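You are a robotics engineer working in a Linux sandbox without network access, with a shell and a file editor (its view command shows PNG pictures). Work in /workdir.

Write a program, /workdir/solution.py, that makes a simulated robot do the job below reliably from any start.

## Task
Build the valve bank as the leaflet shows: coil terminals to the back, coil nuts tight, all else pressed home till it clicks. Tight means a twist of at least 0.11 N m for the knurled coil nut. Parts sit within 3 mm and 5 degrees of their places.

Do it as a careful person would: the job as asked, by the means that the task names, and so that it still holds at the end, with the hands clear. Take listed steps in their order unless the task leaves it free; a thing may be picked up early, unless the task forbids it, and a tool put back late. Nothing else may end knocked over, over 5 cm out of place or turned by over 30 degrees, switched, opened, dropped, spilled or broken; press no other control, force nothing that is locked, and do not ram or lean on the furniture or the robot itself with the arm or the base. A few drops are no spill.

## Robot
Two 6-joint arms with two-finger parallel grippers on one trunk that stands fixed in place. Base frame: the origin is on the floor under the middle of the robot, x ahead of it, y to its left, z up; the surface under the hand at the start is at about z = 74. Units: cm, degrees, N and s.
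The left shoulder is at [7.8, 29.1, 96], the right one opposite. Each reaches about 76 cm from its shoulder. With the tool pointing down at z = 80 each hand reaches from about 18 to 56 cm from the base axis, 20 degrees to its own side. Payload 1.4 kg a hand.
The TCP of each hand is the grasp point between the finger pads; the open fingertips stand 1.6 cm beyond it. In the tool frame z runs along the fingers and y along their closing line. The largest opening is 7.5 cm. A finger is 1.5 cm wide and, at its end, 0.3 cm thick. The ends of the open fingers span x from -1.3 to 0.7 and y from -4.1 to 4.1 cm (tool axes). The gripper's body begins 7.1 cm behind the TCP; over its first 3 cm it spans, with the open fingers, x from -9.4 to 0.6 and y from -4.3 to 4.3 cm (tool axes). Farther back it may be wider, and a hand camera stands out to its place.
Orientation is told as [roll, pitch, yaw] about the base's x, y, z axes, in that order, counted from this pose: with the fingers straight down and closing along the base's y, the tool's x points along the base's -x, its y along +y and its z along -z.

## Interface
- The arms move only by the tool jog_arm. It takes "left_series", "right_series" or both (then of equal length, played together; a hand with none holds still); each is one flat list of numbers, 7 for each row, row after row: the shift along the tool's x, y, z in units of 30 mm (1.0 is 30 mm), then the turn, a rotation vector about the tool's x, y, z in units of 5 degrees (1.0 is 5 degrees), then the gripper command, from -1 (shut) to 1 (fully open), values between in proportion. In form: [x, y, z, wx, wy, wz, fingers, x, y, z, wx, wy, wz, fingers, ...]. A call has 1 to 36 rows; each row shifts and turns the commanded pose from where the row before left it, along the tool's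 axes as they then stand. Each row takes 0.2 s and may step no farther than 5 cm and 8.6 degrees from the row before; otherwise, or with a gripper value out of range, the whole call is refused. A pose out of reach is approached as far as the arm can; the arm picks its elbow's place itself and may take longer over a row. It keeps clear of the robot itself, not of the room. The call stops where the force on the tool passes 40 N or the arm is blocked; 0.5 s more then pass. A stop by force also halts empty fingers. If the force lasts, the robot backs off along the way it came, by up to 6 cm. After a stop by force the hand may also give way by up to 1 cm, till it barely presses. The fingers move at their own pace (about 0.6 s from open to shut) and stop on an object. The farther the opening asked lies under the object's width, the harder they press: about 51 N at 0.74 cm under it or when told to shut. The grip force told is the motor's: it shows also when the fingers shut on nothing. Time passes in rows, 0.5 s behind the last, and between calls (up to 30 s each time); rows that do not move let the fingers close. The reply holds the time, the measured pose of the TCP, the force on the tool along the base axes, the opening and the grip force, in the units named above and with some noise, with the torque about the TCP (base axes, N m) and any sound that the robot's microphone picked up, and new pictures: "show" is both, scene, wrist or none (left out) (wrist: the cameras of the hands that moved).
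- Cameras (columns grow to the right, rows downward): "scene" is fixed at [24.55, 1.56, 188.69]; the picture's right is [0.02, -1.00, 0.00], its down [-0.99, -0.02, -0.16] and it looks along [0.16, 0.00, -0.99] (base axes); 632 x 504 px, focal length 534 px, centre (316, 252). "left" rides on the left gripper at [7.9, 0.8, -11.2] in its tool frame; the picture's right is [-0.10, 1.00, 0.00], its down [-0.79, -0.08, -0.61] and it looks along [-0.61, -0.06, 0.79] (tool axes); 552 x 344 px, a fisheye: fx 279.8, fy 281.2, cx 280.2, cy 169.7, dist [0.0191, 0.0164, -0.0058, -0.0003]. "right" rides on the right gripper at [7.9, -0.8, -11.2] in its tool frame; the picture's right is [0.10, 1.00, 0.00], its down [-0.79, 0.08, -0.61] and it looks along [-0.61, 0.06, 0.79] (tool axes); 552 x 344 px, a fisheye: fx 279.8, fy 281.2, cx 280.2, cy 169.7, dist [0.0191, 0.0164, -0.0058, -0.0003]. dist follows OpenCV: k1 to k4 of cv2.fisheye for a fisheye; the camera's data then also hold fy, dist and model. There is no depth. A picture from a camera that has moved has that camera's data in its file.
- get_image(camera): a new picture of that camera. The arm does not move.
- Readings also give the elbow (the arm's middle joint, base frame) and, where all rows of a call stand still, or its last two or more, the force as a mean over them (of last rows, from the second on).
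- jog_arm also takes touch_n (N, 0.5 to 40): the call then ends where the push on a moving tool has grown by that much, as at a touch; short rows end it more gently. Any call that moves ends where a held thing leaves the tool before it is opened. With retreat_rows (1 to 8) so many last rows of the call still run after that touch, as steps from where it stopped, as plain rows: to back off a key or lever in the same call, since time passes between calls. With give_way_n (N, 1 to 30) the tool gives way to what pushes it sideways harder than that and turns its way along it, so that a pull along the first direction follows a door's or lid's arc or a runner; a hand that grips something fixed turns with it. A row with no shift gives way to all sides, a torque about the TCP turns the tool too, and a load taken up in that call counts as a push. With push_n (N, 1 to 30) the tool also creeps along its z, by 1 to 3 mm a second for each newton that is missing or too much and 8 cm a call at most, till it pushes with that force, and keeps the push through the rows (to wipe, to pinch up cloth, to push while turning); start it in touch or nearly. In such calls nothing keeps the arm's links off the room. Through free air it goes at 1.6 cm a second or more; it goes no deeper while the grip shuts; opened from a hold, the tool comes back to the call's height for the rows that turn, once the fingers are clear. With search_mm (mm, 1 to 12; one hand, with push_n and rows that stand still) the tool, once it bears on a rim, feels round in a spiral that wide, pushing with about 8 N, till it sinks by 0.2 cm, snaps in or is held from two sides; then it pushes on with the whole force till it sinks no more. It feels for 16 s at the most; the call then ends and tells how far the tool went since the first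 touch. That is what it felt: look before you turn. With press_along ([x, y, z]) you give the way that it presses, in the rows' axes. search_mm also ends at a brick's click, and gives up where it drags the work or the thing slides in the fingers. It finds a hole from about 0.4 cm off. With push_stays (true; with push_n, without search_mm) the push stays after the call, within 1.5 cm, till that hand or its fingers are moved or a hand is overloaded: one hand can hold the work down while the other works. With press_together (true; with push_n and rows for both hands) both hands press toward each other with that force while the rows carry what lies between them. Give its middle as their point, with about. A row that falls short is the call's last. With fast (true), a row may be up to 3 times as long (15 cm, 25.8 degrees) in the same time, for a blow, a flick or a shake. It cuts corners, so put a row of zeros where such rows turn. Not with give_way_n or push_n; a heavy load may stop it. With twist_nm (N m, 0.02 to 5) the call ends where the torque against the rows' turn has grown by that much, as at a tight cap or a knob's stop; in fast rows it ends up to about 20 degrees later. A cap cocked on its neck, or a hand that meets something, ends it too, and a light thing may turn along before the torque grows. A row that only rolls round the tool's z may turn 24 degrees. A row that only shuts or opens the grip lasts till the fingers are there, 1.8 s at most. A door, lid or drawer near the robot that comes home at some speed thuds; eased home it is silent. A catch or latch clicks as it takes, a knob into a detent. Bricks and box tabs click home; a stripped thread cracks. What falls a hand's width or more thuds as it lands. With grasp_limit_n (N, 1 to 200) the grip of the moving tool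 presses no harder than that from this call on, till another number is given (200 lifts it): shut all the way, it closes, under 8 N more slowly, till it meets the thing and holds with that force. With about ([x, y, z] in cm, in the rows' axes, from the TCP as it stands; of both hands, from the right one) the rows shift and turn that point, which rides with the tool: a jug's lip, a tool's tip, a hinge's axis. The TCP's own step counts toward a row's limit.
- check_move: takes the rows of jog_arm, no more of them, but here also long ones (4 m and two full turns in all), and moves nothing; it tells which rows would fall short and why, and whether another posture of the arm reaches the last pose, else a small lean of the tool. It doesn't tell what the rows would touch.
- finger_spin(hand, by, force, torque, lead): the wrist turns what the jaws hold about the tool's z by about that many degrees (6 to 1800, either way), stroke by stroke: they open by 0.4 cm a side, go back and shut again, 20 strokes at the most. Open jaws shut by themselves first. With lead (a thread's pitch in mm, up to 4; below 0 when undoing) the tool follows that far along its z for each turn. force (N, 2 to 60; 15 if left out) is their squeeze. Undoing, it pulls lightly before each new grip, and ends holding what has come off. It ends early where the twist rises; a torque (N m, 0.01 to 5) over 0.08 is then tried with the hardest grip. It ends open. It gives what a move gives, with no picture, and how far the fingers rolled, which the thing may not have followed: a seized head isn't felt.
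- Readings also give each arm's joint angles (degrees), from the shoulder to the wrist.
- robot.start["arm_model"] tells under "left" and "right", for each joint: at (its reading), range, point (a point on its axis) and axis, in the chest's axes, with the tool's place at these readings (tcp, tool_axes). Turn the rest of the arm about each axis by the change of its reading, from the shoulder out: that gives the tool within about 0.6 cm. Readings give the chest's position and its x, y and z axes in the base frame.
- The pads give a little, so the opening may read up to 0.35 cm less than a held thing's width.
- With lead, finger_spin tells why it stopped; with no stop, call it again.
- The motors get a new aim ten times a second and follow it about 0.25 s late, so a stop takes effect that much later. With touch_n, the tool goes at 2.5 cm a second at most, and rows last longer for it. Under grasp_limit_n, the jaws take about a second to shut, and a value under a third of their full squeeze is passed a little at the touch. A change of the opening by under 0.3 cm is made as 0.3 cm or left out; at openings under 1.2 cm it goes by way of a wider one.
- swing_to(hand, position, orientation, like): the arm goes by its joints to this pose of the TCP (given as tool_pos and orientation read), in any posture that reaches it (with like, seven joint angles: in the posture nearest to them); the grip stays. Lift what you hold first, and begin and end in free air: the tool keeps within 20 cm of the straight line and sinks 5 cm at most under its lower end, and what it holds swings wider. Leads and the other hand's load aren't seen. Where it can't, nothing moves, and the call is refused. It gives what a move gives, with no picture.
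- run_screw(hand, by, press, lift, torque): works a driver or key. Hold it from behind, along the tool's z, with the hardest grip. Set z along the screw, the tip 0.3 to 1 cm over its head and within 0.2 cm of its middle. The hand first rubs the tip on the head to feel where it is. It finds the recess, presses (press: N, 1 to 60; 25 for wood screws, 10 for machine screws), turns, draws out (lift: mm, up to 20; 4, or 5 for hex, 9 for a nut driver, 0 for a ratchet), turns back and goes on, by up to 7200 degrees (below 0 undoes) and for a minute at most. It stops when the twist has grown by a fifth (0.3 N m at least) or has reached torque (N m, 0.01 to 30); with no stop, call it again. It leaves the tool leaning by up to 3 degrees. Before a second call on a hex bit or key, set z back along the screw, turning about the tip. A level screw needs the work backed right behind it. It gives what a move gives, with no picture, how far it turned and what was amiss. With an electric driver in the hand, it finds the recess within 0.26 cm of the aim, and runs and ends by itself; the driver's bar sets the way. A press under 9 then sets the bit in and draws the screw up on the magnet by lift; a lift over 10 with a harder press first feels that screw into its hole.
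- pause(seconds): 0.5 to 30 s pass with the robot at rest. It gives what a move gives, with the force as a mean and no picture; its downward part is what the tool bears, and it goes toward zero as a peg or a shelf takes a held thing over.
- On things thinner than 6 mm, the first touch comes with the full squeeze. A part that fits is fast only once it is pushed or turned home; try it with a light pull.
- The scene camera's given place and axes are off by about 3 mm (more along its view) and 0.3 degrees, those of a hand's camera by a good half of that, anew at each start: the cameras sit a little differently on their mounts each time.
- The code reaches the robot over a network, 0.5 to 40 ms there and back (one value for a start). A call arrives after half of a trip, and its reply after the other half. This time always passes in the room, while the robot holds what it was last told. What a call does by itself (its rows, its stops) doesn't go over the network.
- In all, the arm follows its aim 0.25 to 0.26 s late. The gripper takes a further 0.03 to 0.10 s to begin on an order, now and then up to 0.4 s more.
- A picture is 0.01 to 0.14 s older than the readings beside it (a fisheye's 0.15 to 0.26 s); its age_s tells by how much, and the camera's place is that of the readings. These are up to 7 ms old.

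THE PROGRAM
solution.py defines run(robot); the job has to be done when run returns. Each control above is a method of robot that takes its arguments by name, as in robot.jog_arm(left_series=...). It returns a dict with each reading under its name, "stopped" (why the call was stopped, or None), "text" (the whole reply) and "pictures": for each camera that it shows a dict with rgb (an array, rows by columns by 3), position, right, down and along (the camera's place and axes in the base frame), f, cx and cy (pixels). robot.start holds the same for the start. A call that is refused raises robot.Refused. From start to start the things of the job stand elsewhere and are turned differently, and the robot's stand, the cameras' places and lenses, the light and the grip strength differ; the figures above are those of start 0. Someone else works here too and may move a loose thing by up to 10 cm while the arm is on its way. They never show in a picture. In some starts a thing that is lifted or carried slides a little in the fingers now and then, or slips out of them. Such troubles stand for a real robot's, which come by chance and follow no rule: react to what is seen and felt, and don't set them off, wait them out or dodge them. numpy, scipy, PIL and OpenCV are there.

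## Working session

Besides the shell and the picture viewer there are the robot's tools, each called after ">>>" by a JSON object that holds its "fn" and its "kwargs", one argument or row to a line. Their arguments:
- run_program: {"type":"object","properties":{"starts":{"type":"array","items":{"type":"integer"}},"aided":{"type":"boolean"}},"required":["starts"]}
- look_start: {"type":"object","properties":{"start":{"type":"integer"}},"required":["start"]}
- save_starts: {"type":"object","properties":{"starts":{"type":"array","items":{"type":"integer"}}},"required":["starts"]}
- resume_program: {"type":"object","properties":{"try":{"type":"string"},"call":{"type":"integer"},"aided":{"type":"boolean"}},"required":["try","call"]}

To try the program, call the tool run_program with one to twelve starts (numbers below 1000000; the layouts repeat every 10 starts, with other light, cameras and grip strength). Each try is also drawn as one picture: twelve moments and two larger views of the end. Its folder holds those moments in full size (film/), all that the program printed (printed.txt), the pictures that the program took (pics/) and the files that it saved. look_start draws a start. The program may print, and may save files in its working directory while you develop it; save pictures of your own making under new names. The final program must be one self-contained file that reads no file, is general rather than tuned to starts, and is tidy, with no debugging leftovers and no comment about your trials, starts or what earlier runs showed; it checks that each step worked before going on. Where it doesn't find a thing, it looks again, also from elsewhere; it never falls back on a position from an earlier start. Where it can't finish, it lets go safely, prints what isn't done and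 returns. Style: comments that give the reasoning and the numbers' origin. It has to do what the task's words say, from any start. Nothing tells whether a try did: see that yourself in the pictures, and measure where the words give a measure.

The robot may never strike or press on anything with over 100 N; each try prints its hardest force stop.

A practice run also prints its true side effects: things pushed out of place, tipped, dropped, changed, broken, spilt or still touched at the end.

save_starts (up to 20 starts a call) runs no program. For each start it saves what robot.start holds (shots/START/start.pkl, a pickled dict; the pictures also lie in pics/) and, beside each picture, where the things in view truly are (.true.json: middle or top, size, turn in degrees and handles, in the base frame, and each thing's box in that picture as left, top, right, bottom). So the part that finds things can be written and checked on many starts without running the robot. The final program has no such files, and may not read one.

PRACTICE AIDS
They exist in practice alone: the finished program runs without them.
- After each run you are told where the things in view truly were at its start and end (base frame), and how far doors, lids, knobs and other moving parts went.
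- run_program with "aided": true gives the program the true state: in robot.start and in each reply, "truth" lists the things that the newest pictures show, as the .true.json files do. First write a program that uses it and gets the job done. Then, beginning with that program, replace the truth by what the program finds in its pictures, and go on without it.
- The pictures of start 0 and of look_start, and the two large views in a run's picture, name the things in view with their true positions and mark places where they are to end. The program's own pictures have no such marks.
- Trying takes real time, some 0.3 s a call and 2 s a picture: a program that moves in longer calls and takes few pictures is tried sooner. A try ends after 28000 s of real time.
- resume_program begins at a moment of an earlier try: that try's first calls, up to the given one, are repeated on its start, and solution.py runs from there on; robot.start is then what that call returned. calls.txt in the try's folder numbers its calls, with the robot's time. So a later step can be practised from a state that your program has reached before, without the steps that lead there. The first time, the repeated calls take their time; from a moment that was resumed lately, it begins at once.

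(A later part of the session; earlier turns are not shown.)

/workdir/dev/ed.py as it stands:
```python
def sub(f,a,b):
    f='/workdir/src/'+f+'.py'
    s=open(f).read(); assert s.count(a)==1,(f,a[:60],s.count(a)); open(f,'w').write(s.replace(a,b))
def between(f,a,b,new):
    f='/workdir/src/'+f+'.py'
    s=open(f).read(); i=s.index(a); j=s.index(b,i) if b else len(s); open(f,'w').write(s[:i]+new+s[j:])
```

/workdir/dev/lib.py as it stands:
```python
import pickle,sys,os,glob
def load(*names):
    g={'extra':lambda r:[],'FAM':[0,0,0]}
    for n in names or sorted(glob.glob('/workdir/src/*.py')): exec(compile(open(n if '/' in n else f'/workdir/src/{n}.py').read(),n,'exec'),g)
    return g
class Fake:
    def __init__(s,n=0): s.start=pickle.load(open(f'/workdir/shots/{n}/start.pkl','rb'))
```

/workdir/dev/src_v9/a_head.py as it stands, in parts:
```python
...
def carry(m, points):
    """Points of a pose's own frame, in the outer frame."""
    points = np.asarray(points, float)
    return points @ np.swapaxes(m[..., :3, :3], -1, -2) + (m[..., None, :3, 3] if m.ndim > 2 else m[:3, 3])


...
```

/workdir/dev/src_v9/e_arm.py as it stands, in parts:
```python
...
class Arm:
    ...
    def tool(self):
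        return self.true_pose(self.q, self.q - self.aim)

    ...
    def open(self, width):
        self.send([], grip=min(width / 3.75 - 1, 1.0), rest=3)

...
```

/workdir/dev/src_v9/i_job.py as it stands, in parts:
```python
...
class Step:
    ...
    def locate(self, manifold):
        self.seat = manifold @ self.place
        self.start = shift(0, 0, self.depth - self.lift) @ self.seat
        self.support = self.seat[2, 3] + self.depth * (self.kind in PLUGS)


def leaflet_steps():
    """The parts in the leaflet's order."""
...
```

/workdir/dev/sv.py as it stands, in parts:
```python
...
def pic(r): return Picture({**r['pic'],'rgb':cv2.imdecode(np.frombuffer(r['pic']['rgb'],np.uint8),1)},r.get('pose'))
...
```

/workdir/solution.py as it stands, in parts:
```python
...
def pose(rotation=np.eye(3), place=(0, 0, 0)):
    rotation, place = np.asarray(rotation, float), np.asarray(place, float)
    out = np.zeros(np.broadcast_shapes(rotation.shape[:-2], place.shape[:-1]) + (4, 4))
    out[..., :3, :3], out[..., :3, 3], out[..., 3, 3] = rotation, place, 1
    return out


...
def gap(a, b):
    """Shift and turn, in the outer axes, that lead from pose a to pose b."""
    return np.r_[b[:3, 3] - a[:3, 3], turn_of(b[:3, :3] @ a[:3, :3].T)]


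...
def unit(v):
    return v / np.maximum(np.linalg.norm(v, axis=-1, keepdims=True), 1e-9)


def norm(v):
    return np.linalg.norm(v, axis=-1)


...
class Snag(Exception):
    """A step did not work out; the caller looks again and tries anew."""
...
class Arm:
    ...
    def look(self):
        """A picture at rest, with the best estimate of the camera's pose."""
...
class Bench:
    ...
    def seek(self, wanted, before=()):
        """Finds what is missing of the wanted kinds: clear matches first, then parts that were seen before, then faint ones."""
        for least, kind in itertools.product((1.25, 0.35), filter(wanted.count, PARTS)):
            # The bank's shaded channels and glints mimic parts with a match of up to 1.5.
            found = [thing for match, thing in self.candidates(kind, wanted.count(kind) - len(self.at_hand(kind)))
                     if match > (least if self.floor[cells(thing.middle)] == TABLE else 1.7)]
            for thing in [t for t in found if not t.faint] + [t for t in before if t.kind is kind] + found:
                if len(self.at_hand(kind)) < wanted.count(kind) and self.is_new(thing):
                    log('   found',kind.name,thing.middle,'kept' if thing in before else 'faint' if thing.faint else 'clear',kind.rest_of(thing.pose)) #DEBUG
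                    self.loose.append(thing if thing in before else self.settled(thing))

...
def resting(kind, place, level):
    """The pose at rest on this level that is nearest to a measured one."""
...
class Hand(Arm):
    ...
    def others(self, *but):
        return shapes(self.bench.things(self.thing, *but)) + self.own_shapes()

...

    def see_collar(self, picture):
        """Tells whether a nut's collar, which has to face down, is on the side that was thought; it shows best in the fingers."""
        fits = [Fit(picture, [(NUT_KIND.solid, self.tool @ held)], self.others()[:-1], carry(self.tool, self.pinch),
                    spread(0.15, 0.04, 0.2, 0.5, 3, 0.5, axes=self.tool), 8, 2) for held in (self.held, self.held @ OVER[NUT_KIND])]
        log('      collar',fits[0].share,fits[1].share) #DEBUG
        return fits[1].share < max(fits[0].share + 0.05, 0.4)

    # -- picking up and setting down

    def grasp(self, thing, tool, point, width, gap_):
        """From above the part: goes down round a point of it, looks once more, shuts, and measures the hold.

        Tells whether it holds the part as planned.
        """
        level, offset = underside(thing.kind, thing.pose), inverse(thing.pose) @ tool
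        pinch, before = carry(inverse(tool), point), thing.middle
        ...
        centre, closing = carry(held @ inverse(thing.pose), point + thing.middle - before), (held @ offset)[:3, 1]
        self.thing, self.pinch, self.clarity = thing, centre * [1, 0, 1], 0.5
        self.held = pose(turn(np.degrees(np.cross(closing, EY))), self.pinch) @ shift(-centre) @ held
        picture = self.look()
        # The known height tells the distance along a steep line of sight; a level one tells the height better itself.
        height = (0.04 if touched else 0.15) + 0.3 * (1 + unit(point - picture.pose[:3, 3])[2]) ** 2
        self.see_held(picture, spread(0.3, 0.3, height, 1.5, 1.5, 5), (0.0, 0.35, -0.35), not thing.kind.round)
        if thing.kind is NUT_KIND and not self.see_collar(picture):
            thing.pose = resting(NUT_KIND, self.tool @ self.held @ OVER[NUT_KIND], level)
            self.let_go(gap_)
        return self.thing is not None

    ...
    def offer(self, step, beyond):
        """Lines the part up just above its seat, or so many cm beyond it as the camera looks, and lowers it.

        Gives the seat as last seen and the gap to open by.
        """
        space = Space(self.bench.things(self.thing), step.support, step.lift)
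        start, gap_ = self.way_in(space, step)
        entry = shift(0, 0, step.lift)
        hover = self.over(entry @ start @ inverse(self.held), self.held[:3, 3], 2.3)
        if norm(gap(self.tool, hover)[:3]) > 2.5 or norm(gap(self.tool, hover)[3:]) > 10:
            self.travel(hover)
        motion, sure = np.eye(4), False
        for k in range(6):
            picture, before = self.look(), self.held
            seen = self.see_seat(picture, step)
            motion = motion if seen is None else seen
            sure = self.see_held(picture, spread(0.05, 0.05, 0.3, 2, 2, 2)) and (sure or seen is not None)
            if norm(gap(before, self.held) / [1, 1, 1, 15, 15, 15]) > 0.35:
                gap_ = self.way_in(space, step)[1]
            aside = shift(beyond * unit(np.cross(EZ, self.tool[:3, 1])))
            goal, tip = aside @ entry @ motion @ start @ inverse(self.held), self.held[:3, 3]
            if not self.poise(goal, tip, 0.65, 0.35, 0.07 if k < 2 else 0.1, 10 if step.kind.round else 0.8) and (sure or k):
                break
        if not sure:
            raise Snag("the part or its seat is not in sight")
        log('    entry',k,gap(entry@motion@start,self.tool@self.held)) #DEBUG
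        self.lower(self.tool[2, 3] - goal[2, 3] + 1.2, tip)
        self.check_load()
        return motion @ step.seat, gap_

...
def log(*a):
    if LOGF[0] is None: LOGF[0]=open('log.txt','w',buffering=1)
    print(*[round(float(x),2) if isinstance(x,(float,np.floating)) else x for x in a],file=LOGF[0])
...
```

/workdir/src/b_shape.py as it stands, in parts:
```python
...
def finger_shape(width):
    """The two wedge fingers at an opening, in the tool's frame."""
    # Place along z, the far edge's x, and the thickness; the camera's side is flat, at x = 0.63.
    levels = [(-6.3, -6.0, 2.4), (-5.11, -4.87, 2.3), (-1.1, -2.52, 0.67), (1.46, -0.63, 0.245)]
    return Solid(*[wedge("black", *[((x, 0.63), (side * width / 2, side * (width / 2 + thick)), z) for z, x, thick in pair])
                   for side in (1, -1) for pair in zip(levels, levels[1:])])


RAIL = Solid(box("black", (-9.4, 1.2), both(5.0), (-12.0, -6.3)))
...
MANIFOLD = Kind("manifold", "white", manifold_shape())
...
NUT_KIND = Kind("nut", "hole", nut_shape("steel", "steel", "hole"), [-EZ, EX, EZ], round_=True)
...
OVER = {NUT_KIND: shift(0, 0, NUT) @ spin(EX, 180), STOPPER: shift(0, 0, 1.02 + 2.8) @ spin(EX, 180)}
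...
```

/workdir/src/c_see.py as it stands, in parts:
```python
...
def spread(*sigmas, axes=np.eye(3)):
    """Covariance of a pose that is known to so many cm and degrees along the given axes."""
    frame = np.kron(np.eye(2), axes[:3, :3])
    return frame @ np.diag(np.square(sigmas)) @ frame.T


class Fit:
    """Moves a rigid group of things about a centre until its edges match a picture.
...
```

```bash
cd /workdir/dev; cat rec.py; cat sv.py; cat n8.py
```

```text
import pickle, time, os, sys
np.set_printoptions(precision=2,suppress=True,linewidth=200)
REC=[]; LAGS=[]
TAG=['']
LOGF=[None]
def log(*a):
    if LOGF[0] is None: LOGF[0]=open('log.txt','w',buffering=1)
    print(*[round(float(x),2) if isinstance(x,(float,np.floating)) else x for x in a],file=LOGF[0])
def say(*a,quiet=True):
    log(*a)
    if not quiet: print(*[round(float(x),2) if isinstance(x,(float,np.floating)) else x for x in a])
def small(p): return {**p,'rgb':cv2.imencode('.jpg',p['rgb'],[1,97,cv2.IMWRITE_JPEG_SAMPLING_FACTOR,cv2.IMWRITE_JPEG_SAMPLING_FACTOR_444])[1].tobytes()}
def dump():
    pickle.dump([{**r,'fits':[dict(pixels=f.edges.pixels.astype('f4'),matched=f.matched.astype('f2'),share=f.share) for f in r.get('fits',[]) if hasattr(f,'edges')]} for r in REC],open('rec.pkl','wb'))
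    pickle.dump(LAGS,open('lags.pkl','wb'))
def extra(reply):
    return [l for l in reply['text'].split('\n') if not l.startswith(('time','left_','right_','chest','left j','right j','stops so far'))]
def truths(reply,near,r=2.5):
    T=reply.get('truth'); T=T['things'] if isinstance(T,dict) else T
    return [(x['name'],x['centre'],x['yaw'],x['tilt']) for x in T or [] if norm(np.array(x['centre'])-near)<r]
T0=time.time()


def SKIP(step): return time.time()-T0>4500
# offline surveys: sv.py RUN_startN:idx ...
from lib import *
import re,time
G=load(); OUT=[]; G['log']=lambda *a:OUT.append(a); globals().update(G)
np.set_printoptions(precision=1,suppress=True,linewidth=200)
def pic(r): return Picture({**r['pic'],'rgb':cv2.imdecode(np.frombuffer(r['pic']['rgb'],np.uint8),1)},r.get('pose'))
C={}
def state(run,idx):
    d=glob.glob('/workdir/runs/'+run+'*')[0]
    if d not in C: R=pickle.load(open(d+'/rec.pkl','rb')); C[d]=R,Bench(pic(R[0]))
    R,B=C[d]; steps=leaflet_steps(); B.built=[]; B.loose=[]; B.mirages=[]
    for s in steps: s.locate(B.manifold.pose)
    for l in open(d+'/log.txt'):
        if l.startswith(f'    look {idx} '): break
        m=re.match(r'    pressed (.*) True (True|False)',l)
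        if m:
            s=next(s for s in steps if s.name==m[1])
            if not s.thing: s.thing=Thing(s.kind,s.seat); B.built.append(s.thing)
    return R,B,steps
def truth(r):
    T=r['truth']; T=T['things'] if isinstance(T,dict) else T
    return T or []
if __name__=='__main__':
  for a in sys.argv[1:]:
    run,idx=a.split(':'); R,B,steps=state(run,int(idx)); OUT.clear(); t0=time.time()
    B.survey(pic(R[int(idx)]),[s.kind for s in steps if not s.thing])
    print(a,round(time.time()-t0,1),' | '.join(f"{o[1][:6]} {o[2]} {o[3]} r{o[4]}" for o in OUT if 'found' in o[0] and (os.environ.get('A') or o[1]=='nut')))
from sv import *
d=glob.glob('/workdir/runs/037_start68')[0]; R=pickle.load(open(d+'/rec.pkl','rb'))
def shape(r,h,R_=1.0): return Solid(peg("steel", r, (0, h)), peg("steel", R_, (h, NUT)), peg("hole", 0.41, (-0.01, NUT + 0.01)))
for i,flip in ((168,0),(169,0),(175,1),(176,1),(177,1),(128,0),(149,0)):
    r=R[i]; P=pic(r); held=r['held']@(OVER[NUT_KIND] if flip else np.eye(4)); tool=r['tool']
    oth=[(finger_shape(r['width']),tool),(RAIL,tool)]; out=[]
    for rad,h in ((0.7,0.25),(0.7,0.3),(0.7,0.35),(0.7,0.4),(0.65,0.3),(0.75,0.3),(0.65,0.35),(0.75,0.35)):
        f=[Fit(P,[(shape(rad,h),tool@hh)],oth,carry(tool@held,[0,0,.6]),spread(0.15, 0.04, 0.2, 0.5, 3, 0.5, axes=tool),8,2).share for hh in (held,held@OVER[NUT_KIND])]
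        out.append(f'{rad}/{h}: {f[0]:.2f} {f[1]:.2f}')
    print(i,' | '.join(out))
```

```bash
cd /workdir/dev; cat > n11.py <<'E'
from sv import *
rows=[]
for d in sorted(glob.glob('/workdir/runs/037_*')):
    R=pickle.load(open(d+'/rec.pkl','rb')); M=pickle.load(open(d+'/map.pkl','rb')); steps=leaflet_steps()
    for s in steps: s.locate(M[0][1])
    for i,r in enumerate(R):
        if r['tag'].startswith('insert nut') and r.get('held') is not None and R[i+1]['tag']==r['tag'] and R[i+1].get('held') is not None and R[i-1]['tag']!=r['tag']:
            P=pic(r); held=R[i+1]['held']; tool=r['tool']
            oth=[(finger_shape(r['width']),tool),(RAIL,tool),(MANIFOLD.solid,M[0][1])]+[(s.kind.solid,s.seat) for s in steps[:9]]
            f=[Fit(P,[(NUT_KIND.solid,tool@hh)],oth,carry(tool@held,[0,0,.6]),spread(0.15, 0.04, 0.2, 0.5, 3, 0.5, axes=tool),8,2).share for hh in (held,held@OVER[NUT_KIND])]
            rows.append((f[0]-f[1],f[0],f[1],d[-7:],i))
for r in sorted(rows)[:20]: print(*[round(float(x),2) if not isinstance(x,(str,int)) else x for x in r])
print(len(rows))
E
python3 n11.py
```

```text
-0.28 0.47 0.74 start68 176
0.19 0.66 0.47 start78 282
0.21 0.56 0.35 start66 146
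0.22 0.65 0.43 start69 157
0.23 0.69 0.47 start69 137
0.28 0.63 0.35 start64 180
0.3 0.73 0.43 start67 174
0.31 0.75 0.44 start68 221
0.31 0.68 0.37 start67 116
0.33 0.76 0.43 start68 196
0.33 0.76 0.43 start67 135
0.33 0.72 0.39 start78 257
0.34 0.78 0.44 start67 154
0.35 0.8 0.45 start62 117
0.36 0.69 0.33 start60 148
0.36 0.63 0.27 start66 165
0.36 0.84 0.48 start66 107
0.37 0.78 0.42 start68 355
0.38 0.91 0.53 start68 129
0.39 0.92 0.52 start78 234
45
```

```bash
cd /workdir; PYTHONPATH=dev python3 - <<'E'
from ed import *
between('h_hand','    def see_collar(self, picture):','    # -- picking up and setting down','''    def see_collar(self, picture):
        """Tells whether a held nut's collar, which has to face down, is on the side that was thought; notes it if not."""
        either, slack = [self.held, self.held @ OVER[NUT_KIND]], spread(0.15, 0.04, 0.2, 0.5, 3, 0.5, axes=self.tool)
        same, other = [Fit(picture, [(NUT_KIND.look(place, picture.pose[:3, 3]), place)], self.others()[:-1],
                           carry(self.tool, self.pinch), slack, 8, 2).share for place in self.tool @ either]
        # A collar that faces the camera may match a plain face as well, but a plain face matches a collar 0.2 worse.
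        bias = np.clip(0.3 * self.held[:3, 2] @ unit(self.mount[:3, 3] - self.pinch), -0.11, 0.11)
        log('      collar',same,other,bias) #DEBUG
        self.held = either[int(other > max(same + 0.03 - bias, 0.4))]
        return self.held is either[0]

''')
sub('h_hand','''            thing.pose = resting(NUT_KIND, self.tool @ self.held @ OVER[NUT_KIND], level)
''','''            thing.pose = resting(NUT_KIND, self.tool @ self.held, level)
''')
sub('h_hand','''            if norm(gap(before, self.held) / [1, 1, 1, 15, 15, 15]) > 0.35:
''','''            if step.kind is NUT_KIND and not k and not self.see_collar(picture):
                raise Snag("the nut is upside down")
            if norm(gap(before, self.held) / [1, 1, 1, 15, 15, 15]) > 0.35:
''')
sub('f_room','''            for thing in [t for t in found if not t.faint] + [t for t in before if t.kind is kind] + found:
''','''            # From afar a nut looks the same either way up, so one that was seen upside down is kept as it was.
            known = [t for t in before if t.kind is kind]
            overturned = [t for t in known if kind is NUT_KIND and t.pose[2, 2] < -0.9]
            for thing in overturned + [t for t in found if not t.faint] + known + found:
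''')
E
dev/mk.sh; python3 dev/undef.py solution.py; cat src/g_plan.py
```

```text
undefined set()
unknown self attrs {'STEP'}
unused set()

# ---------------------------------------------------------------- grips
# Spots on a finger's inner face (tool x, z) that may meet a part, and a price for lying near the edge.
PADS = [(0.2, 1.25, 2.5), (-0.1, 1.1, 1.2), (-0.37, 1.14, 1.5), (-0.35, 0.9, 1.2), (-0.15, 0.6, 0.4), (-0.5, 0.1, 0.0)]
ROUND = np.arange(0.0, 360, 15)


class Grips:
    """The ways to hold a kind of part, as poses of the tool in the part's frame.

    Each family is a closing axis, a width, the points to grip, a price, and whether the part can be fitted so held.
    """

    def __init__(self, *families):
        rows = []
        for axis, width, points, price, fits in families:
            across = unit(np.cross(axis, EZ if abs(axis[2]) < 0.5 else EY))
            for sign, point, (x, z, edge) in itertools.product((1, -1), points, PADS):
                frame = pose(np.column_stack([across, sign * axis, np.cross(across, sign * axis)]), point)
                rows += [(tool, point, width, price + edge, fits) for tool in frame @ spin(EY, np.arange(0.0, 360, 10)) @ shift(-x, 0, -z)]
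        self.tools, self.points, self.widths, self.prices, self.fits = map(np.array, zip(*rows))


def stem_grips(width, heights, length):
    return Grips((EY, width, [(0, 0, z) for z in heights], 0, True), (EZ, length, [(0, 0, length / 2)], 7, False))


VALVE_GRIPS = Grips((EY, 2.2, [(-0.2, 0, 1.8)], 0, True), (EY, 2.2, [(-2.4, 0, 2.0), (2.4, 0, 2.0)], 5, False),
                    (EZ, BODY, [(-1.3, 0, 1.4)], 0, False), (EZ, BODY, [(-2.7, y, 1.4) for y in both(0.3)], 4, False),
                    (EX, 0.78, [(TUBE, 0, 4.3), (TUBE, 0, 5.0)], 1, False),
                    *[(axis, 0.78, [(TUBE, 0, 4.6)], 5, False) for axis in unit(np.array([(1, 1, 0), (1, -1, 0)]))])
GRIPS = {PLATE: Grips((EY, 2.2, [(0, 0, 1.1)], 0, True), (EY, 2.2, [(-2.4, 0, 1.1), (2.4, 0, 1.1)], 5, False),
                      (EZ, 1.78, [(x, 0, 0.9) for x in (-2.4, 0, 2.4)], 2, False)),
         COIL_KIND: Grips((EY, 2.14, [(0, 0, 1.6)], 0, True), (EZ, 2.52, [(0, 0, 1.3)], 2, False)),
         NUT_KIND: Grips((EY, 2.05, [(0, 0, 0.65), (0, 0, 0.85)], 0, True), (EZ, NUT, [(0, 0, 0.6)], 2, False)),
         STOPPER: stem_grips(1.27, [2.05], 2.8), SILENCER: stem_grips(1.78, [3.1], 5.04),
         NIPPLE: stem_grips(1.74, [2.45], 5.02), GAUGE: Grips((EY, 3.9, [(0, 0, 3.25)], 0, True)),
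         **dict.fromkeys(VALVES, VALVE_GRIPS)}


def hand_points():
    """Points round the fingers' rims (x, z, thickness), and on the gripper's body, its motor and the camera."""
    corners = np.array([(0.63, -5.1, 2.3), (0.63, -1.1, 0.67), (0.58, 1.6, 0.3), (-0.8, 1.6, 0.3),
                        (-2.52, -1.1, 0.67), (-4.87, -5.1, 2.3)])
    rim = np.vstack([np.linspace(a, b, int(norm(b - a) / 0.65) + 1, endpoint=False) for a, b in zip(corners, corners[1:])])

    def block(*spans):
        grid = np.stack(np.meshgrid(*[np.linspace(a, b, int((b - a) / 2.3) + 2) for a, b in spans]), axis=-1).reshape(-1, 3)
        return grid[np.isclose(grid[:, :, None], spans).any(axis=(1, 2))]

    camera = carry(shift(7.9, 0, -11.2) @ spin(EY, -37.7), block(both(1.15), both(2.4), (-2.4, 0.7)))
    return rim, np.vstack([block((-9.4, 0.8), both(4.6), (-10, -7.0)), block((-6, 0.6), both(4.3), (-7.0, -5.1)),
                           block((-8.6, -0.2), both(4.2), (-21, -12)), block((2, 6.5), both(1.5), (-13, -11)), camera])


FINGER_RIM, HAND_BODY = hand_points()
SHUT_BODY = HAND_BODY * np.where((HAND_BODY[:, 2:] > -7) * EY, 2.4 / 4.3, 1)     # with the fingers' roots drawn in
WRIST_MOTOR = carry(spin(EZ, ROUND[::3]), [(3.0, 0, 9.0)])[:, 0]      # its end, in the fifth joint's frame


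def finger_points(tools, widths, gaps, swept=True):
    """Points of both fingers, opened by a gap a side; if swept, also where they pass as they shut."""
    x, z, thick = FINGER_RIM.T
    gaps = np.broadcast_to(gaps, widths.shape)[:, None]
    inner = 0 * thick + (0.1 if swept else gaps) + 0 * gaps
    y = widths[:, None] / 2 + np.hstack([inner, (inner + gaps + thick) / 2, gaps + thick])
    y = np.hstack([y, -y])
    return carry(tools, np.stack([np.tile(x, 6) + 0 * y, y, np.tile(z, 6) + 0 * y], axis=-1))


def lowest_tip(tools):
    """Height of the fingers' lowest corner, for level closing lines."""
    return carry(tools, [(0.58, 0, 1.6), (-0.8, 0, 1.6)])[..., 2].min(axis=-1)


def headroom(heights, points):
    return (points[..., 2] - heights[cells(points)]).min(axis=-1)


class Space:
    """Prices for tool poses among some things; the hand comes and goes vertically, so a height map serves.

    lift is how far above each pose the arm has to reach as well.
    """

    def __init__(self, things, support, lift=0.0):
        heights, self.lift = height_map(things), shift(0, 0, lift)
        # What is no higher than the part's support may be touched; the rest needs a margin from above too.
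        self.near = [(widened(heights + 0.6 * m * (heights > support + 0.1), m), price) for m, price in ((0.2, 0), (0.4, 3), (0.8, 1))]
        self.far = [(widened(heights, m) + 0.8 * m, price) for m, price in ((0.8, 0), (1.4, 3), (2.4, 0.7))]

    def price(self, arm, tools, widths, gaps):
        q = arm.joints_for(np.array([tools, self.lift @ tools]))
        room, elbow = arm.room(q).min(axis=0), q[..., 2].min(axis=0)
        # Best are a slight lean toward the camera, which then sees the part well, and joints far from their ends.
        lean = np.degrees(np.arcsin(np.clip(-tools[:, 2, 0], -1, 1)))
        out = np.maximum(1 - room / 15, 0) ** 2 * 4 + ((lean - 10) / 30) ** 2
        # A nearly straight elbow magnifies the friction in the force reading, and under 40 degrees leaves less than 1 cm.
        out = np.where((room > 1) & (elbow > 28), out + np.maximum(60 - elbow, 0) ** 2 / 220 + 0.7 * np.maximum(40 - elbow, 0), np.inf)
        live = np.flatnonzero(out < np.inf)
        for some in [live[batch] for batch in batches(len(live), 400)]:
            body = np.hstack([carry(tools[some], HAND_BODY if widths.any() else SHUT_BODY), carry(arm.frames(q[0, some])[4], WRIST_MOTOR)])
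            for maps, points in ((self.near, finger_points(tools[some], widths[some], gaps[some])), (self.far, body)):
                where = cells(points)
                for heights, price in maps:
                    out[some] += np.where((points[..., 2] < heights[where]).any(axis=1), price or np.inf, 0)
        return out


def underside(kind, place):
    return carry(place, kind.solid.points)[:, 2].min()


@functools.lru_cache(None)
def usable(kind, up):
    """The grips that come from above, close about level and miss the part, when this way of its frame is up.

    Each comes with a price, which is high if the fingers pass within 0.8 cm over the part.
    """
    grips, up, out = GRIPS[kind], unit(np.array(up, float)), []
    slant = np.abs(grips.tools[:, :3, 1] @ up)
    for g in np.flatnonzero((grips.tools[:, :3, 2] @ up < -0.3) & (slant < (0.3 if kind.round else 0.1))):
        points = np.vstack([finger_points(grips.tools[[g]], grips.widths[[g]], 0.25, False)[0], carry(grips.tools[g], HAND_BODY)])
        points = points[norm(np.cross(points - kind.solid.middle, up)) < kind.solid.radius]
        air = kind.solid.cast(points + 30 * up, np.tile(-up, (len(points), 1)))[0].min() - 30 if len(points) else np.inf
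        if air > 0.3:
            out.append((g, 8 * (air < 0.8)))
    return np.array(out, int).reshape(-1, 2)


class Options:
    """Every way for either arm to hold a part at any of some poses, with its price.

    skews lean the hand a little more, and tilt and turn it off the part's faces; the shutting fingers then right the part.
    """

    def __init__(self, arms, space, kind, places, gaps=(0.7,), skews=((0, 0, 0),)):
        grips, low = GRIPS[kind], underside(kind, places[0])
        rows = [(*np.zeros((3, 0), int), *np.zeros((2, 0)), np.zeros((0, 4, 4)), np.zeros(0, bool))]
        ways = [usable(kind, tuple(place[2, :3].round(2))) for place in places]
        pairs = np.column_stack([np.repeat(np.arange(len(places)), [len(way) for way in ways]), np.vstack(ways)])
        for batch, (lean, tilt, yaw) in itertools.product(batches(len(pairs), 4000), skews):
            k, g, tight = pairs[batch].T
            square, centre = places[k] @ grips.tools[g], carry(places[k], grips.points[g, None])[:, 0]
            about = pose(turn(tilt * unit(np.cross(square[:, :3, 1], EZ)) + yaw * EZ) @ turn(-lean * square[:, :3, 1]), centre)
            tools = about @ shift(-centre) @ square
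            some = np.flatnonzero(lowest_tip(tools) > low - 0.02)
            for (a, arm), gap_ in itertools.product(enumerate(arms), gaps):
                wide = np.full(len(some), gap_ + 0.02 * (abs(tilt) + abs(yaw)))
                price = space.price(arm, tools[some], grips.widths[g[some]], wide)
                price += 3 * (gap_ < 0.5) + 0.25 * (abs(tilt) + abs(yaw)) + 8 * np.abs(square[some, 2, 1]) + tight[some]
                good = price < np.inf
                i = some[good]
                rows.append((np.full(len(i), a), k[i], g[i], wide[good], price[good], tools[i], np.full(len(i), bool(tilt or yaw))))
        self.arm, self.place, self.grip, self.gap, self.price, self.tool, self.skewed = map(np.concatenate, zip(*rows))
        self.places, self.space, self.size = places, space, (len(arms), len(grips.tools))

    def widest(self, arm, option, width):
        """The gap a side that leaves most room for error at no more risk; on its way down the hand drifts by up to 0.6 cm."""
        gaps = np.array([1.4, 1.05, self.gap[option]])
        return gaps[self.space.price(arm, self.tool[[option] * 3], np.full(3, width), gaps).argmin()]

    def by_grip(self, extra=0.0):
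        """The lowest price for each arm and grip."""
        out = np.full(self.size, np.inf)
        np.minimum.at(out, (self.arm, self.grip), self.price + extra)
        return out

    def best(self, arm, grip, extra=0.0):
        return np.argmin(np.where((self.arm == arm) & (self.grip == grip), self.price + extra, np.inf))


def alike(kind, place):
    """The poses that a round part cannot be told apart in."""
    return place @ spin(EZ, ROUND if kind.round else ROUND[:1])


def swept(prices, count):
    """The worst price met from each of the ROUND places on through so many more, clockwise."""
    return np.max([np.roll(prices, k, axis=-1) for k in range(count + 1)], axis=0)


def pick_options(arms, others, thing, skewed=False):
    skews = list(itertools.product((0, 2.5, 5), (0, 13, -13), (0, 18, -18))) if skewed else [(0, 0, 0)]
    space = Space(others, underside(thing.kind, thing.pose))
    return Options(arms, space, thing.kind, alike(thing.kind, thing.pose), (0.7, 0.35), skews)


def pick_price(arms, others, thing, skewed=False):
    picks = pick_options(arms, others, thing, skewed)
    return (picks.price + GRIPS[thing.kind].prices[picks.grip]).min(initial=np.inf)


class Plan:
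    """The cheapest chain of grips from the bench to a part's seat, setting it down on the way where need be."""

    STEP = 14.0         # the price of one more setting down and picking up

    def __init__(self, bench, arms, thing, step):
        self.bench, self.arms, self.thing = bench, arms, thing
        self.others, self.grips = bench.things(thing), GRIPS[thing.kind]
        seats = alike(thing.kind, step.start)
        ends = Options(arms, Space(self.others, step.support, step.lift), thing.kind, seats, (0.6, 0.35))
        table = np.full(ends.size + (len(seats),), np.inf)
        # Fingertips that reach nearly down to the seat would take the push off the part.
        low = 8 * np.maximum(step.support + 0.5 - lowest_tip(ends.tool), 0)
        np.minimum.at(table, (ends.arm, ends.grip, ends.place), ends.price + low)
        self.finish = swept(table, step.run).min(axis=-1) + np.where(self.grips.fits, 0, np.inf)
        self.rests, self.stops, self.onward, self.put = [], None, None, np.full(self.finish.shape, np.inf)

    def add_stops(self):
        """Prices setting the part down, at any free spot, yaw and way up, by what it then takes to finish."""
        kind, now = self.thing.kind, self.thing.pose
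        rest = kind.rest_of(now)
        self.put[:] = np.inf
        self.rests = rests = sorted({0, rest}) if rest < kind.usual else range(len(kind.rests))
        places, states, risks = [], [], []
        for spot, k in itertools.product(self.bench.free_spots(self.thing, 10 if len(rests) < 3 else 5), rests):
            same = kind.round and abs(kind.rests[k][2, 2]) > 0.99
            states += list(len(places) + np.arange(len(ROUND)) * (not same))
            places += list(shift(spot) @ spin(EZ, ROUND) @ kind.rests[k])
            risks += [0.04 * norm(spot - now[:3, 3]) + 8 * (k >= kind.usual)] * len(ROUND)
        stops = self.stops = Options(self.arms, Space(self.others, TABLE), kind, np.array(places))
        state, risk = np.array(states)[stops.place], np.array(risks)[stops.place]
        for _ in range(4):
            value = np.full(len(places), np.inf)
            rest_of_way = np.minimum(self.finish, self.put)[stops.arm, stops.grip]
            np.minimum.at(value, state, stops.price + self.grips.prices[stops.grip] + rest_of_way)
            self.onward = value[state] + risk + self.STEP
            self.put = stops.by_grip(self.onward)

    def choose(self, favour, aside, limit):
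        """How to pick the part up where it lies now: the options, the best one's index, and whether it goes home.

        With aside it is to be set down in any case. Gives None where no hand can take it for the limit's price.
        """
        for stage in range(aside, 3):
            if stage == 1 and self.thing.kind.rest_of(self.thing.pose) not in self.rests:
                self.add_stops()
            if stage != 1 or aside:
                picks = pick_options(self.arms, self.others, self.thing, skewed=stage == 2)
            if not len(picks.price):
                continue
            home = np.where(picks.skewed | aside, np.inf, self.finish[picks.arm, picks.grip])
            total = picks.price + self.grips.prices[picks.grip] + np.minimum(home, self.put[picks.arm, picks.grip])
            total[picks.price > limit] = np.inf
            best = np.argmin(total + favour(picks))
            if total[best] < self.STEP + 2 if stage == 0 else picks.price[best] < 9 and total[best] < np.inf:
                break
        if not len(picks.price) or total[best] == np.inf:
            return None
        self.total=total[best] #DEBUG
        return picks, best, home[best] <= self.put[picks.arm[best], picks.grip[best]]
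```

```bash
cd /workdir; cat src/e_arm.py
```

```text
# ---------------------------------------------------------------- the arms
# Link lengths, from robot.start["arm_model"]: the shoulder is 2 cm off the first joint's axis,
# then come the upper arm, the cranked forearm, the wrist link and the TCP, 4.41 cm off the roll axis.
SHOULDER, UPPER, FORE, WRIST = 2.0, 26.4, np.array([24.5, 6.0]), 7.4
TCP = pose([[0, 0, 1], [0, 1, 0], [-1, 0, 0]], [16.63, 0, -4.41])
DOWN = pose(np.diag([-1.0, 1.0, -1.0]))             # the tool pose that reads [0, 0, 0]
JOINTS = [0, 1, 3, 4, 5, 6]                         # the third of the seven readings is a dummy
# Degrees by which each joint stops short of its aim (friction), and its droop, as the readings show them.
STICK = np.array([0.25, 1.35, 0.95, 0.75, 0.78, 0.82])
DROOP = np.array([0.0, 0.25, 0.2, 0.0, 0.0, 0.0])
# Share of that lag by which a link trails its own motor, as the hand camera shows it; of any more lag, FLEX.
GIVE, FLEX = np.array([0.50, 0.06, 0.05, 0.18, 0.25, 0.52]), 0.08
# A pulse of one row starts to move a wrist joint at this many degrees, and moves it by this share of the rest.
PULSE_START, PULSE_GAIN = np.array([1.6, 1.25, 1.15]), np.array([0.68, 0.45, 0.45])
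SPRING = np.array([80.0, 80, 80, 11, 10, 7])              # N m per radian that the aim leads, from the force readings
PARK = np.array([95.0, -5.0, 105.0, 75.0, 0.0, 0.0])   # pointing sideways, out of the scene camera's way


class Arm:
    """One arm: kinematics, moves that allow for friction, and a running estimate of its true pose.

    Joint angles are kept with the signs of the right arm and with the wrist's 90 degrees taken off.
    """

    def __init__(self, robot, side):
        self.robot, self.side = robot, side
        model, chest = robot.start["arm_model"][side], np.array(robot.start["chest position"])
        mirror = np.sign(model["axis"][0][2])
        self.signs = np.array([mirror, 1, 1, 1, -mirror, mirror])
        self.zero = np.array([0, 0, 0, 0, 90.0, 0])
        self.limits = np.sort((np.array(model["range"])[JOINTS].T - self.zero) * self.signs, axis=0)
        self.base = chest + [model["point"][0][0], model["point"][0][1], model["point"][1][2]]
        self.outward = np.sign(self.base[1])
        self.grip, self.q, self.heard, self.halted = 1.0, None, "", ""
        self.pops = []                                          # where the hand was when a push fit came out
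        self.fits = [] #DEBUG
        self.edges = np.array([-STICK, STICK]) - DROOP          # how far the aim must lead to move a joint either way
        self.pulses = np.array([PULSE_START, PULSE_START])
        # Unknowns of the true pose and their spread: 6 joint offsets, sag of three joints, GIVE's error,
        # the shoulder's place, the camera's mount, and a remainder that holds only near the last look.
        self.spread = np.r_[1.0, 1.0, 1.5, 2.0, 1.5, 3.0, [0.08, 0.15, 0.5], [0.15, 0.04, 0.04, 0.1, 0.15, 0.15],
                            [0.6] * 3, [0.15] * 3, [0.2] * 3, [0.12] * 3, [0.25] * 3]
        self.errors, self.doubt = np.zeros(len(self.spread)), np.diag(self.spread ** 2)
        self.note(robot.start)
        self.aim = self.q.copy()
        self.aim_pose = self.read.copy()
        self.mount = inverse(self.read) @ Picture(robot.start["pictures"][side]).pose

    def frames(self, q):
        """Poses of the six joints and of the TCP."""
        q = np.asarray(q, float)
        out = [shift(self.base) @ spin(EZ, q[..., 0])]
        for link, axis, angle in (((SHOULDER, 0, 0), EY, q[..., 1]), ((0, 0, UPPER), EY, q[..., 2] - 90),
                                  ((FORE[0], 0, FORE[1]), EY, q[..., 3]), ((WRIST, 0, 0), EZ, q[..., 4]),
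                                  ((0, 0, 0), EX, q[..., 5])):
            out.append(out[-1] @ pose(turn(np.multiply.outer(angle, axis)), link))
        return out + [out[-1] @ TCP]

    def forward(self, q):
        return self.frames(q)[-1]

    def silhouette(self):
        joints = np.array(self.frames(self.q))[[1, 2, 3, 4, 6], :3, 3]
        return [(LIMB, shift(p)) for a, b in zip(joints, joints[1:]) for p in np.linspace(a, b, int(norm(b - a) / 8) + 2)]

    def jacobian(self, q):
        """cm and degrees at the TCP for each degree of each joint."""
        frames = np.array(self.frames(q))
        axes = frames[np.arange(6), :3, [2, 1, 1, 1, 2, 0]]
        return np.vstack([np.radians(np.cross(axes, frames[6, :3, 3] - frames[:6, :3, 3])).T, axes.T])

    def solve(self, tool):
        """Joint angles (elbow up) for TCP poses; NaN where the arm is too short."""
        hand = tool @ inverse(TCP)
        wrist = hand[..., :3, 3] - self.base
        q1 = np.degrees(np.arctan2(wrist[..., 1], wrist[..., 0]))
        r = turn(np.multiply.outer(-q1, EZ)) @ hand[..., :3, :3]
        pitch = np.arctan2(-r[..., 2, 0], r[..., 0, 0])
        q5 = np.degrees(np.arcsin(np.clip(r[..., 1, 0], -1, 1)))
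        q6 = np.degrees(np.arctan2(-r[..., 1, 2], r[..., 1, 1]))
        out = norm(wrist[..., :2]) - SHOULDER - WRIST * np.cos(pitch)
        up = wrist[..., 2] + WRIST * np.sin(pitch)
        fore, crank = norm(FORE), np.arctan2(FORE[0], FORE[1])
        cosine = (out ** 2 + up ** 2 - UPPER ** 2 - fore ** 2) / (2 * UPPER * fore)
        bend = np.arccos(np.where(np.abs(cosine) < 1, cosine, np.nan))
        q2 = np.degrees(np.arctan2(out, up) - np.arctan2(fore * np.sin(bend), UPPER + fore * np.cos(bend)))
        q3 = np.degrees(bend - crank) + 90
        return np.stack([q1, q2, q3, np.degrees(pitch) - q2 - q3 + 90, q5, q6], axis=-1)

    def room(self, q):
        """Degrees left to the nearest joint limit; the elbow's is where it is nearly straight."""
        low = np.maximum(self.limits[0], [-125, -30, 20, -88, -70, -118])
        high = np.minimum(self.limits[1], [125, 118, 150, 88, 70, 118])
        return np.nan_to_num(np.minimum(q - low, high - q), nan=-99).min(axis=-1)

    # -- the true pose

    def bias(self, q, errors):
        """What the links' angles have beyond the readings; the sag grows with each joint's lever."""
        reach = np.radians(np.cumsum(q[..., 1:4], axis=-1))
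        lever = np.stack([9 * np.sin(reach[..., 0]) + 5 * np.sin(reach[..., 1]), 5 * np.sin(reach[..., 1]),
                          np.sin(reach[..., 2])], axis=-1)
        out = np.broadcast_to(errors[:6], q.shape).copy()
        out[..., 1:4] += (errors[6:9] + [0.06, 0.1, 0.5]) * lever
        return out

    def true_pose(self, q, lag=0.0, errors=None):
        e = self.errors if errors is None else errors
        play = np.clip(lag, -1.4 * STICK, 1.4 * STICK)
        tool = self.forward(q + self.bias(q, e) + (GIVE + e[9:15]) * play + FLEX * (lag - play))
        return pose(turn(e[27:30]) @ tool[..., :3, :3], tool[..., :3, 3] + e[15:18] + e[24:27])

    def expect(self, picture, spot):
        """Allows for the bench's frame being as far off as the scene camera's 0.3 cm and 0.3 degrees make it at a spot."""
        way = picture.pose[:3, 3] - spot
        self.doubt[15:17, 15:17] = np.eye(2) * (np.hypot(0.3, np.radians(0.3) * norm(way)) / unit(way)[2]) ** 2

    def lens(self, errors=None):
        """The camera in the tool's frame."""
        return moved(self.mount, (self.errors if errors is None else errors)[18:24])

    @property
    def tool(self):
        return self.true_pose(self.q, self.q - self.aim)

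    def joints_for(self, tool):
        """The readings at which the tool truly has this pose."""
        e = self.errors
        links = self.solve(pose(turn(-e[27:30]) @ tool[..., :3, :3], tool[..., :3, 3] - e[15:18] - e[24:27]))
        return links - self.bias(links - self.bias(links, e), e)

    def observe(self, picture, things, others, centre, slack, guess=(0, 0, 0), carried=False, least=0.35):
        """Fits things in a picture, and shares what is amiss between the arm's unknowns and their own slack.

        This is a Kalman update. It gives the fit, whose motion then leads to the things' true poses, or None.
        """
        tool = self.tool

        def seen(e):
            now = self.true_pose(self.q, self.q - self.aim, e)
            motion = picture.pose @ inverse(now @ self.lens(e)) @ (now @ inverse(tool) if carried else np.eye(4))
            return gap(shift(centre), motion @ shift(centre))

        picture.pose = tool @ self.lens()
        slope = np.array([seen(self.errors + 1e-3 * d) for d in np.eye(len(self.errors))]).T / 1e-3
        doubt = slope @ self.doubt @ slope.T + slack
        reach = np.clip(2.5 * np.sqrt(np.trace(doubt[:3, :3])) * picture.focal[0] / norm(centre - picture.pose[:3, 3]), 5, 44)
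        size = max(solid.radius for solid, _ in things)
        fit, ray = None, unit(centre - picture.pose[:3, 3])
        # Distance shows only as size, so a poor fit is tried again from nearer and from farther.
        for depth in (0, -0.9, 0.9):
            if fit is None or fit.share < 0.55:
                again = Fit(picture, things, others, centre, doubt, 7 if np.any(guess) else reach, np.clip(size, 2, 5), guess + depth * ray)
                fit = again if fit is None or again.share > fit.share + 0.08 else fit
        log('      obs',len(things),round(size,1),'reach',round(reach),'share',round(fit.share,2),fit.count,getattr(fit,'step',None)); self.fits.append(fit) #DEBUG
        if fit.share < least or fit.count < 20:
            return None
        gain = self.doubt @ slope.T @ np.linalg.inv(doubt)
        self.errors = self.errors + gain @ fit.step
        self.doubt = self.doubt - gain @ (doubt - np.linalg.inv(np.linalg.inv(doubt) + fit.weight)) @ gain.T
        before, picture.pose = picture.pose, self.tool @ self.lens()
        fit.motion = picture.pose @ inverse(before) @ fit.motion
        return fit

    def note(self, reply):
        """Takes in a reply's readings."""
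        self.reply, side = reply, self.side
        self.width = reply[side + "_grip_width"]
        sounds = " ".join(line for line in reply["text"].splitlines() if line.startswith("heard"))
        self.heard += sounds
        self.pops += [reply[side + "_tool_pos"]] * ("pop" in sounds)
        if extra(reply) and self.q is not None: log('   !!',extra(reply)) #DEBUG
        rotation = Rotation.from_euler("xyz", reply[side + "_orientation"], degrees=True).as_matrix()
        self.read = pose(rotation, reply[side + "_tool_pos"]) @ DOWN
        q = (np.array(reply[side + "_joint angles"])[JOINTS] - self.zero) * self.signs
        # The joints are told to 0.1 degree only; the pose, told to 0.1 mm, refines them.
        slope, trust = self.jacobian(q), np.diag([9.0, 9, 9, 1, 1, 1])
        q = q + np.linalg.solve(slope.T @ trust @ slope + np.eye(6), slope.T @ trust @ gap(self.forward(q), self.read))
        if self.q is not None:
            # The remainder fades over some 20 degrees of joint travel.
            keep = np.ones(len(self.errors))
            keep[24:] = np.exp(-norm(q - self.q) / 20)
            self.errors = self.errors * keep
            self.doubt = self.doubt * np.outer(keep, keep) + np.diag(self.spread ** 2 * (1 - keep ** 2))
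        self.q = q

    # -- moving

    def send(self, aims, grip=None, rest=0, **options):
        """Plays joint aims as rows, then rest rows that stand still."""
        self.grip = self.grip if grip is None else grip
        rows, poses = [], [self.aim_pose]
        for tool in list(self.forward(np.array(aims))) if len(aims) else []:
            step = inverse(poses[-1]) @ tool
            rows.append(np.r_[step[:3, 3] / 3, turn_of(step) / 5, self.grip])
            poses.append(tool)
        rows += [np.r_[np.zeros(6), self.grip]] * rest
        poses += poses[-1:] * rest
        for first in range(0, len(rows), 36):
            series = [round(float(v), 5) for row in rows[first:first + 36] for v in row]
            self.note(self.robot.jog_arm(**{self.side + "_series": series}, **options))
            text = self.reply["text"]
            self.halted = self.reply["stopped"] or ("short" if "commanded pose is now" in text or "out of reach" in text else "")
            if self.halted or "push_n" in options:
                return self.reset_aim()
            self.aim_pose = poses[min(first + 36, len(rows))]
            self.aim = self.solve(self.aim_pose)

    def reset_aim(self):
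        """Sets the commanded pose anew, by a swing to where the tool already is.

        A stop or a push leaves that pose unknown, and over some hundred rows it drifts by millimetres.
        """
        aim = self.forward(self.slack())
        angles = Rotation.from_matrix((aim @ DOWN)[:3, :3]).as_euler("xyz", degrees=True)
        try:
            self.note(self.robot.swing_to(hand=self.side, position=aim[:3, 3].tolist(), orientation=angles.tolist(),
                                          like=self.reply[self.side + "_joint angles"]))
        except self.robot.Refused:
            log('   REFUSED swing') #DEBUG
            aim = self.read if self.halted else self.aim_pose
        self.aim_pose, self.aim = aim, self.solve(aim)

    def follow(self, path, speed=4.0, push=0.0, **options):
        """Runs through joint postures, leading each joint by its friction. speed is in cm a row, push in N downward."""
        aims, q, lead = [], self.q, np.clip(self.aim - self.q, *self.edges)
        for goal in path:
            probe = self.forward(np.linspace(q, goal, 7))
            length = 6 * max(norm(np.diff(probe[:, :3, 3], axis=0)).max() / speed,
                             norm(turn_of(inverse(probe[:-1]) @ probe[1:])).max() / min(2 * speed, 7.0))
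            count = max(1, int(np.ceil(length)))
            # A joint that hardly has to move is left as it is.
            lead = np.where(np.abs(goal - q) > 0.1, self.lead(goal - q), lead)
            aims += list(np.linspace(q, goal, count + 1)[1:] + lead + self.springs(goal, -push * EZ, np.zeros(3)))
            q, way = goal, goal - q
        self.send(self.paced(aims), **options)
        if not self.halted and not push:
            # The lag scatters from move to move, so the rule follows it only slowly.
            self.edges += 0.12 * (self.aim - self.q - self.edges) * np.array([way < -0.3, way > 0.3])
            self.edges = np.clip(self.edges, *np.array([[-2 * STICK, 0.3 * STICK], [-0.3 * STICK, 2 * STICK]]) - DROOP)

    def lead(self, way):
        return np.where(way > 0, self.edges[1], self.edges[0])

    def paced(self, aims):
        """The aims within the joints' ranges and split into steps that a row may take."""
        out = [self.aim]
        for aim in np.clip(aims, np.maximum(self.limits[0] + 0.5, [-180, -90, 16, -90, -90, -180]), self.limits[1] - 0.5):
            step = gap(*self.forward(np.array([out[-1], aim])))
            count = int(max(norm(step[:3]) / 4.7, norm(step[3:]) / 8.1)) + 1
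            out += list(np.linspace(out[-1], aim, count + 1)[1:])
        return out[1:]

    def line(self, goal, step=1.0):
        """Joint postures along the straight line to a true TCP pose."""
        start = self.true_pose(self.q)
        way = gap(start, goal)
        count = int(max(norm(way[:3]) / step, norm(way[3:]) / (8 * step))) + 1
        path = self.joints_for(np.array([moved(start, way * k / count) for k in range(1, count + 1)]))
        if self.room(path).min() < -3:
            raise Snag("out of reach")
        return path

    def slope_at(self, point, q=None):
        """As jacobian, for a point that rides with the tool."""
        q = self.q if q is None else q
        slope = self.jacobian(q)
        slope[:3] += np.radians(np.cross(slope[3:].T, self.true_pose(q)[:3, :3] @ point)).T
        return slope

    def springs(self, q, force, point):
        """The lag at which the motors push a point that rides with the tool with a force (N along the base's axes)."""
        return np.degrees(force @ np.degrees(self.slope_at(point, q)[:3]) / 100 / SPRING) if force.any() else np.zeros(6)

    def slack(self):
        """The aim midway between the friction's edges, at which the aim's own scatter stirs no joint."""
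        return self.q + self.edges.mean(axis=0)

    def over(self, goal, point, height):
        """The pose from which the shoulder alone swings a point of the tool down by height cm to the goal."""
        q = self.joints_for(goal)
        if self.room(q) < -3:
            raise Snag("out of reach")
        return self.true_pose(q + np.eye(6)[1] * height / self.slope_at(point, q)[2, 1])

    def raised(self, tool, height):
        """The pose straight above, as the shoulder and the wrist's pitch reach it while the elbow stays as it is."""
        q = self.joints_for(tool)
        if self.room(q) < -3:
            raise Snag("out of reach")
        for _ in range(4):
            q[[1, 3]] += np.linalg.lstsq(self.jacobian(q)[:3, [1, 3]], height / 4 * EZ, rcond=None)[0]
        return self.true_pose(q)

    def poise(self, goal, point, height, level, within, twist):
        """Stops height cm (give or take level) above a goal, where the shoulder alone swings a point onto its place.

        The big joints stick and jump by millimetres, so the last of the miss is taken out with pulses of the wrist.
        twist is the turn about the vertical, in degrees, that does no harm. Tells whether the hand had to move.
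        """
        over = self.over(goal, point, max(height, 0.5))
        trust, runs = np.diag(np.array([within, within, np.inf, 2.0, 2.0, twist]) ** -2.0), 0
        boost = 0.0
        for k in range(12):
            slope = self.slope_at(point)
            miss = gap(self.true_pose(self.q) @ shift(point), goal @ shift(point))
            high, arc = -miss[2] - height, slope[:, 1] / slope[2, 1]
            miss, wrist = miss - arc * miss[2], slope[:, 3:] - np.outer(arc, slope[2, 3:])
            log('      poise',high+height,miss,self.aim-self.q) #DEBUG
            aside = norm(miss[:2]) > within * (1 + k // 4 / 3) or abs(miss[5]) > twist
            if runs < 3 and (abs(high) > 2.5 or norm(miss[:2]) > 0.8 or norm(miss[3:5]) > 3 + runs):
                runs += 1
                self.follow(self.line(over), 1.0, rest=3)
            elif high < -level or high > level and not aside:
                # Short swings tend to fall short by 1 to 3 mm.
                boost = np.clip(boost * (boost * high > 0) + 0.1 * np.sign(high), -0.5, 0.5)
                self.lower(high + boost, point)
                self.relax()
            elif aside:
                self.pulse(np.linalg.solve(wrist.T @ trust @ wrist + 0.3 * np.eye(3), wrist.T @ trust @ miss))
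            else:
                break
            if self.halted:
                raise Snag("the arm was stopped")
        return k > 0

    def pulse(self, step):
        """Moves the wrist joints a little by a brief kick of their aims, and learns how hard a kick each needs."""
        step = np.clip(step, -1.3, 1.3) * (np.abs(step) > 0.06)
        way, before = ((step > 0).astype(int), np.arange(3)), self.q
        kick = np.sign(step) * self.pulses[way] + step / PULSE_GAIN
        self.send(self.paced([self.slack() + np.r_[0, 0, 0, kick], self.slack() + np.r_[0, 0, 0, step]]))
        short = np.sign(step) * (step - (self.q - before)[3:])
        self.pulses[way] = np.clip(self.pulses[way] + 0.55 * short, 0.7, 3.2)
        log('      pulse',step,self.q-before,self.pulses.ravel()) #DEBUG

    def lower(self, depth, point):
        """Swings down by the shoulder alone; what the tool meets stops it softly, at about 3 N for each cm too many."""
        step = depth / -self.slope_at(point)[2, 1]
        aims = np.tile(self.slack(), (int(abs(depth) / 0.6) + 2, 1))
        aims[:, 1] = self.q[1] + self.lead(step)[1] + np.linspace(0, step, len(aims))
        b=self.q #DEBUG
        self.send(self.paced(aims), rest=1)
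        log('      lower',depth,step,self.q-b,self.edges[:,1]) #DEBUG

    def relax(self):
        """Takes all push off, so that nothing jumps when the hand lets go; a loaded arm springs back in stages."""
        for _ in range(3):
            before = self.q
            self.send(self.paced([self.slack()]))
            if np.abs(self.q - before).max() < 0.3:
                break

    def pressing(self, force, point):
        """The aim that pushes a point that rides with the tool down with so many N."""
        lag = self.springs(self.q, -force * EZ, point)
        return self.q + lag + np.where(np.abs(lag) > 0.2, self.lead(lag), 0)

    def press(self, point, forces):
        """Pushes down harder step by step, till something clicks home or the arm can give no more."""
        for force in forces:
            if self.clicked() or self.width < 0.3 and self.thing:
                break
            aim = self.pressing(force, point)
            self.send(self.paced([aim]), rest=1)
            log('      press',force,carry(self.tool,point),self.reply[self.side+'_ft_force'],self.width,self.heard,self.halted) #DEBUG
            # A stem binds if the push is a little aslant; swaying it round by 3 N finds the straight one.
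            if force >= 20 and not self.clicked() and not self.halted:
                self.send(self.paced(np.vstack([aim + self.springs(self.q, 3 * spin(EZ, ROUND[::2])[:, :3, 0], point), aim])), rest=1)
                log('      press',force+100,carry(self.tool,point),self.reply[self.side+'_ft_force'],self.width,self.heard,self.halted) #DEBUG
            if self.halted:
                break

    def clicked(self):
        return "snap" in self.heard or "click" in self.heard

    def open(self, width):
        self.send([], grip=min(width / 3.75 - 1, 1.0), rest=3)

    def shut(self, force=200):
        self.send([], grip=-1.0, rest=3, grasp_limit_n=force)

    def look(self):
        """A picture at rest, with the best estimate of the camera's pose."""
        self.reset_aim()
        self.send([], rest=1, show="wrist")
        pictures = self.reply["pictures"] or self.robot.get_image(camera=self.side)["pictures"]
        # Even at rest, the play in the joints lets the remainder drift a little from look to look.
        self.doubt[24:, 24:] += np.diag((0.15 * self.spread[24:]) ** 2)
        picture = Picture(pictures[self.side], self.tool @ self.lens())
        self.fits=[]; REC.append(dict(tag=TAG[0],t=self.reply['time'],side=self.side,held=getattr(self,'held',None),pic=small(pictures[self.side]),pose=picture.pose,tool=self.tool,q=self.q,aim=self.aim,width=self.width,truth=self.reply.get('truth'),fits=self.fits,errors=self.errors)); log('    look',len(REC)-1,TAG[0],self.reply['time']) #DEBUG
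        return picture
```

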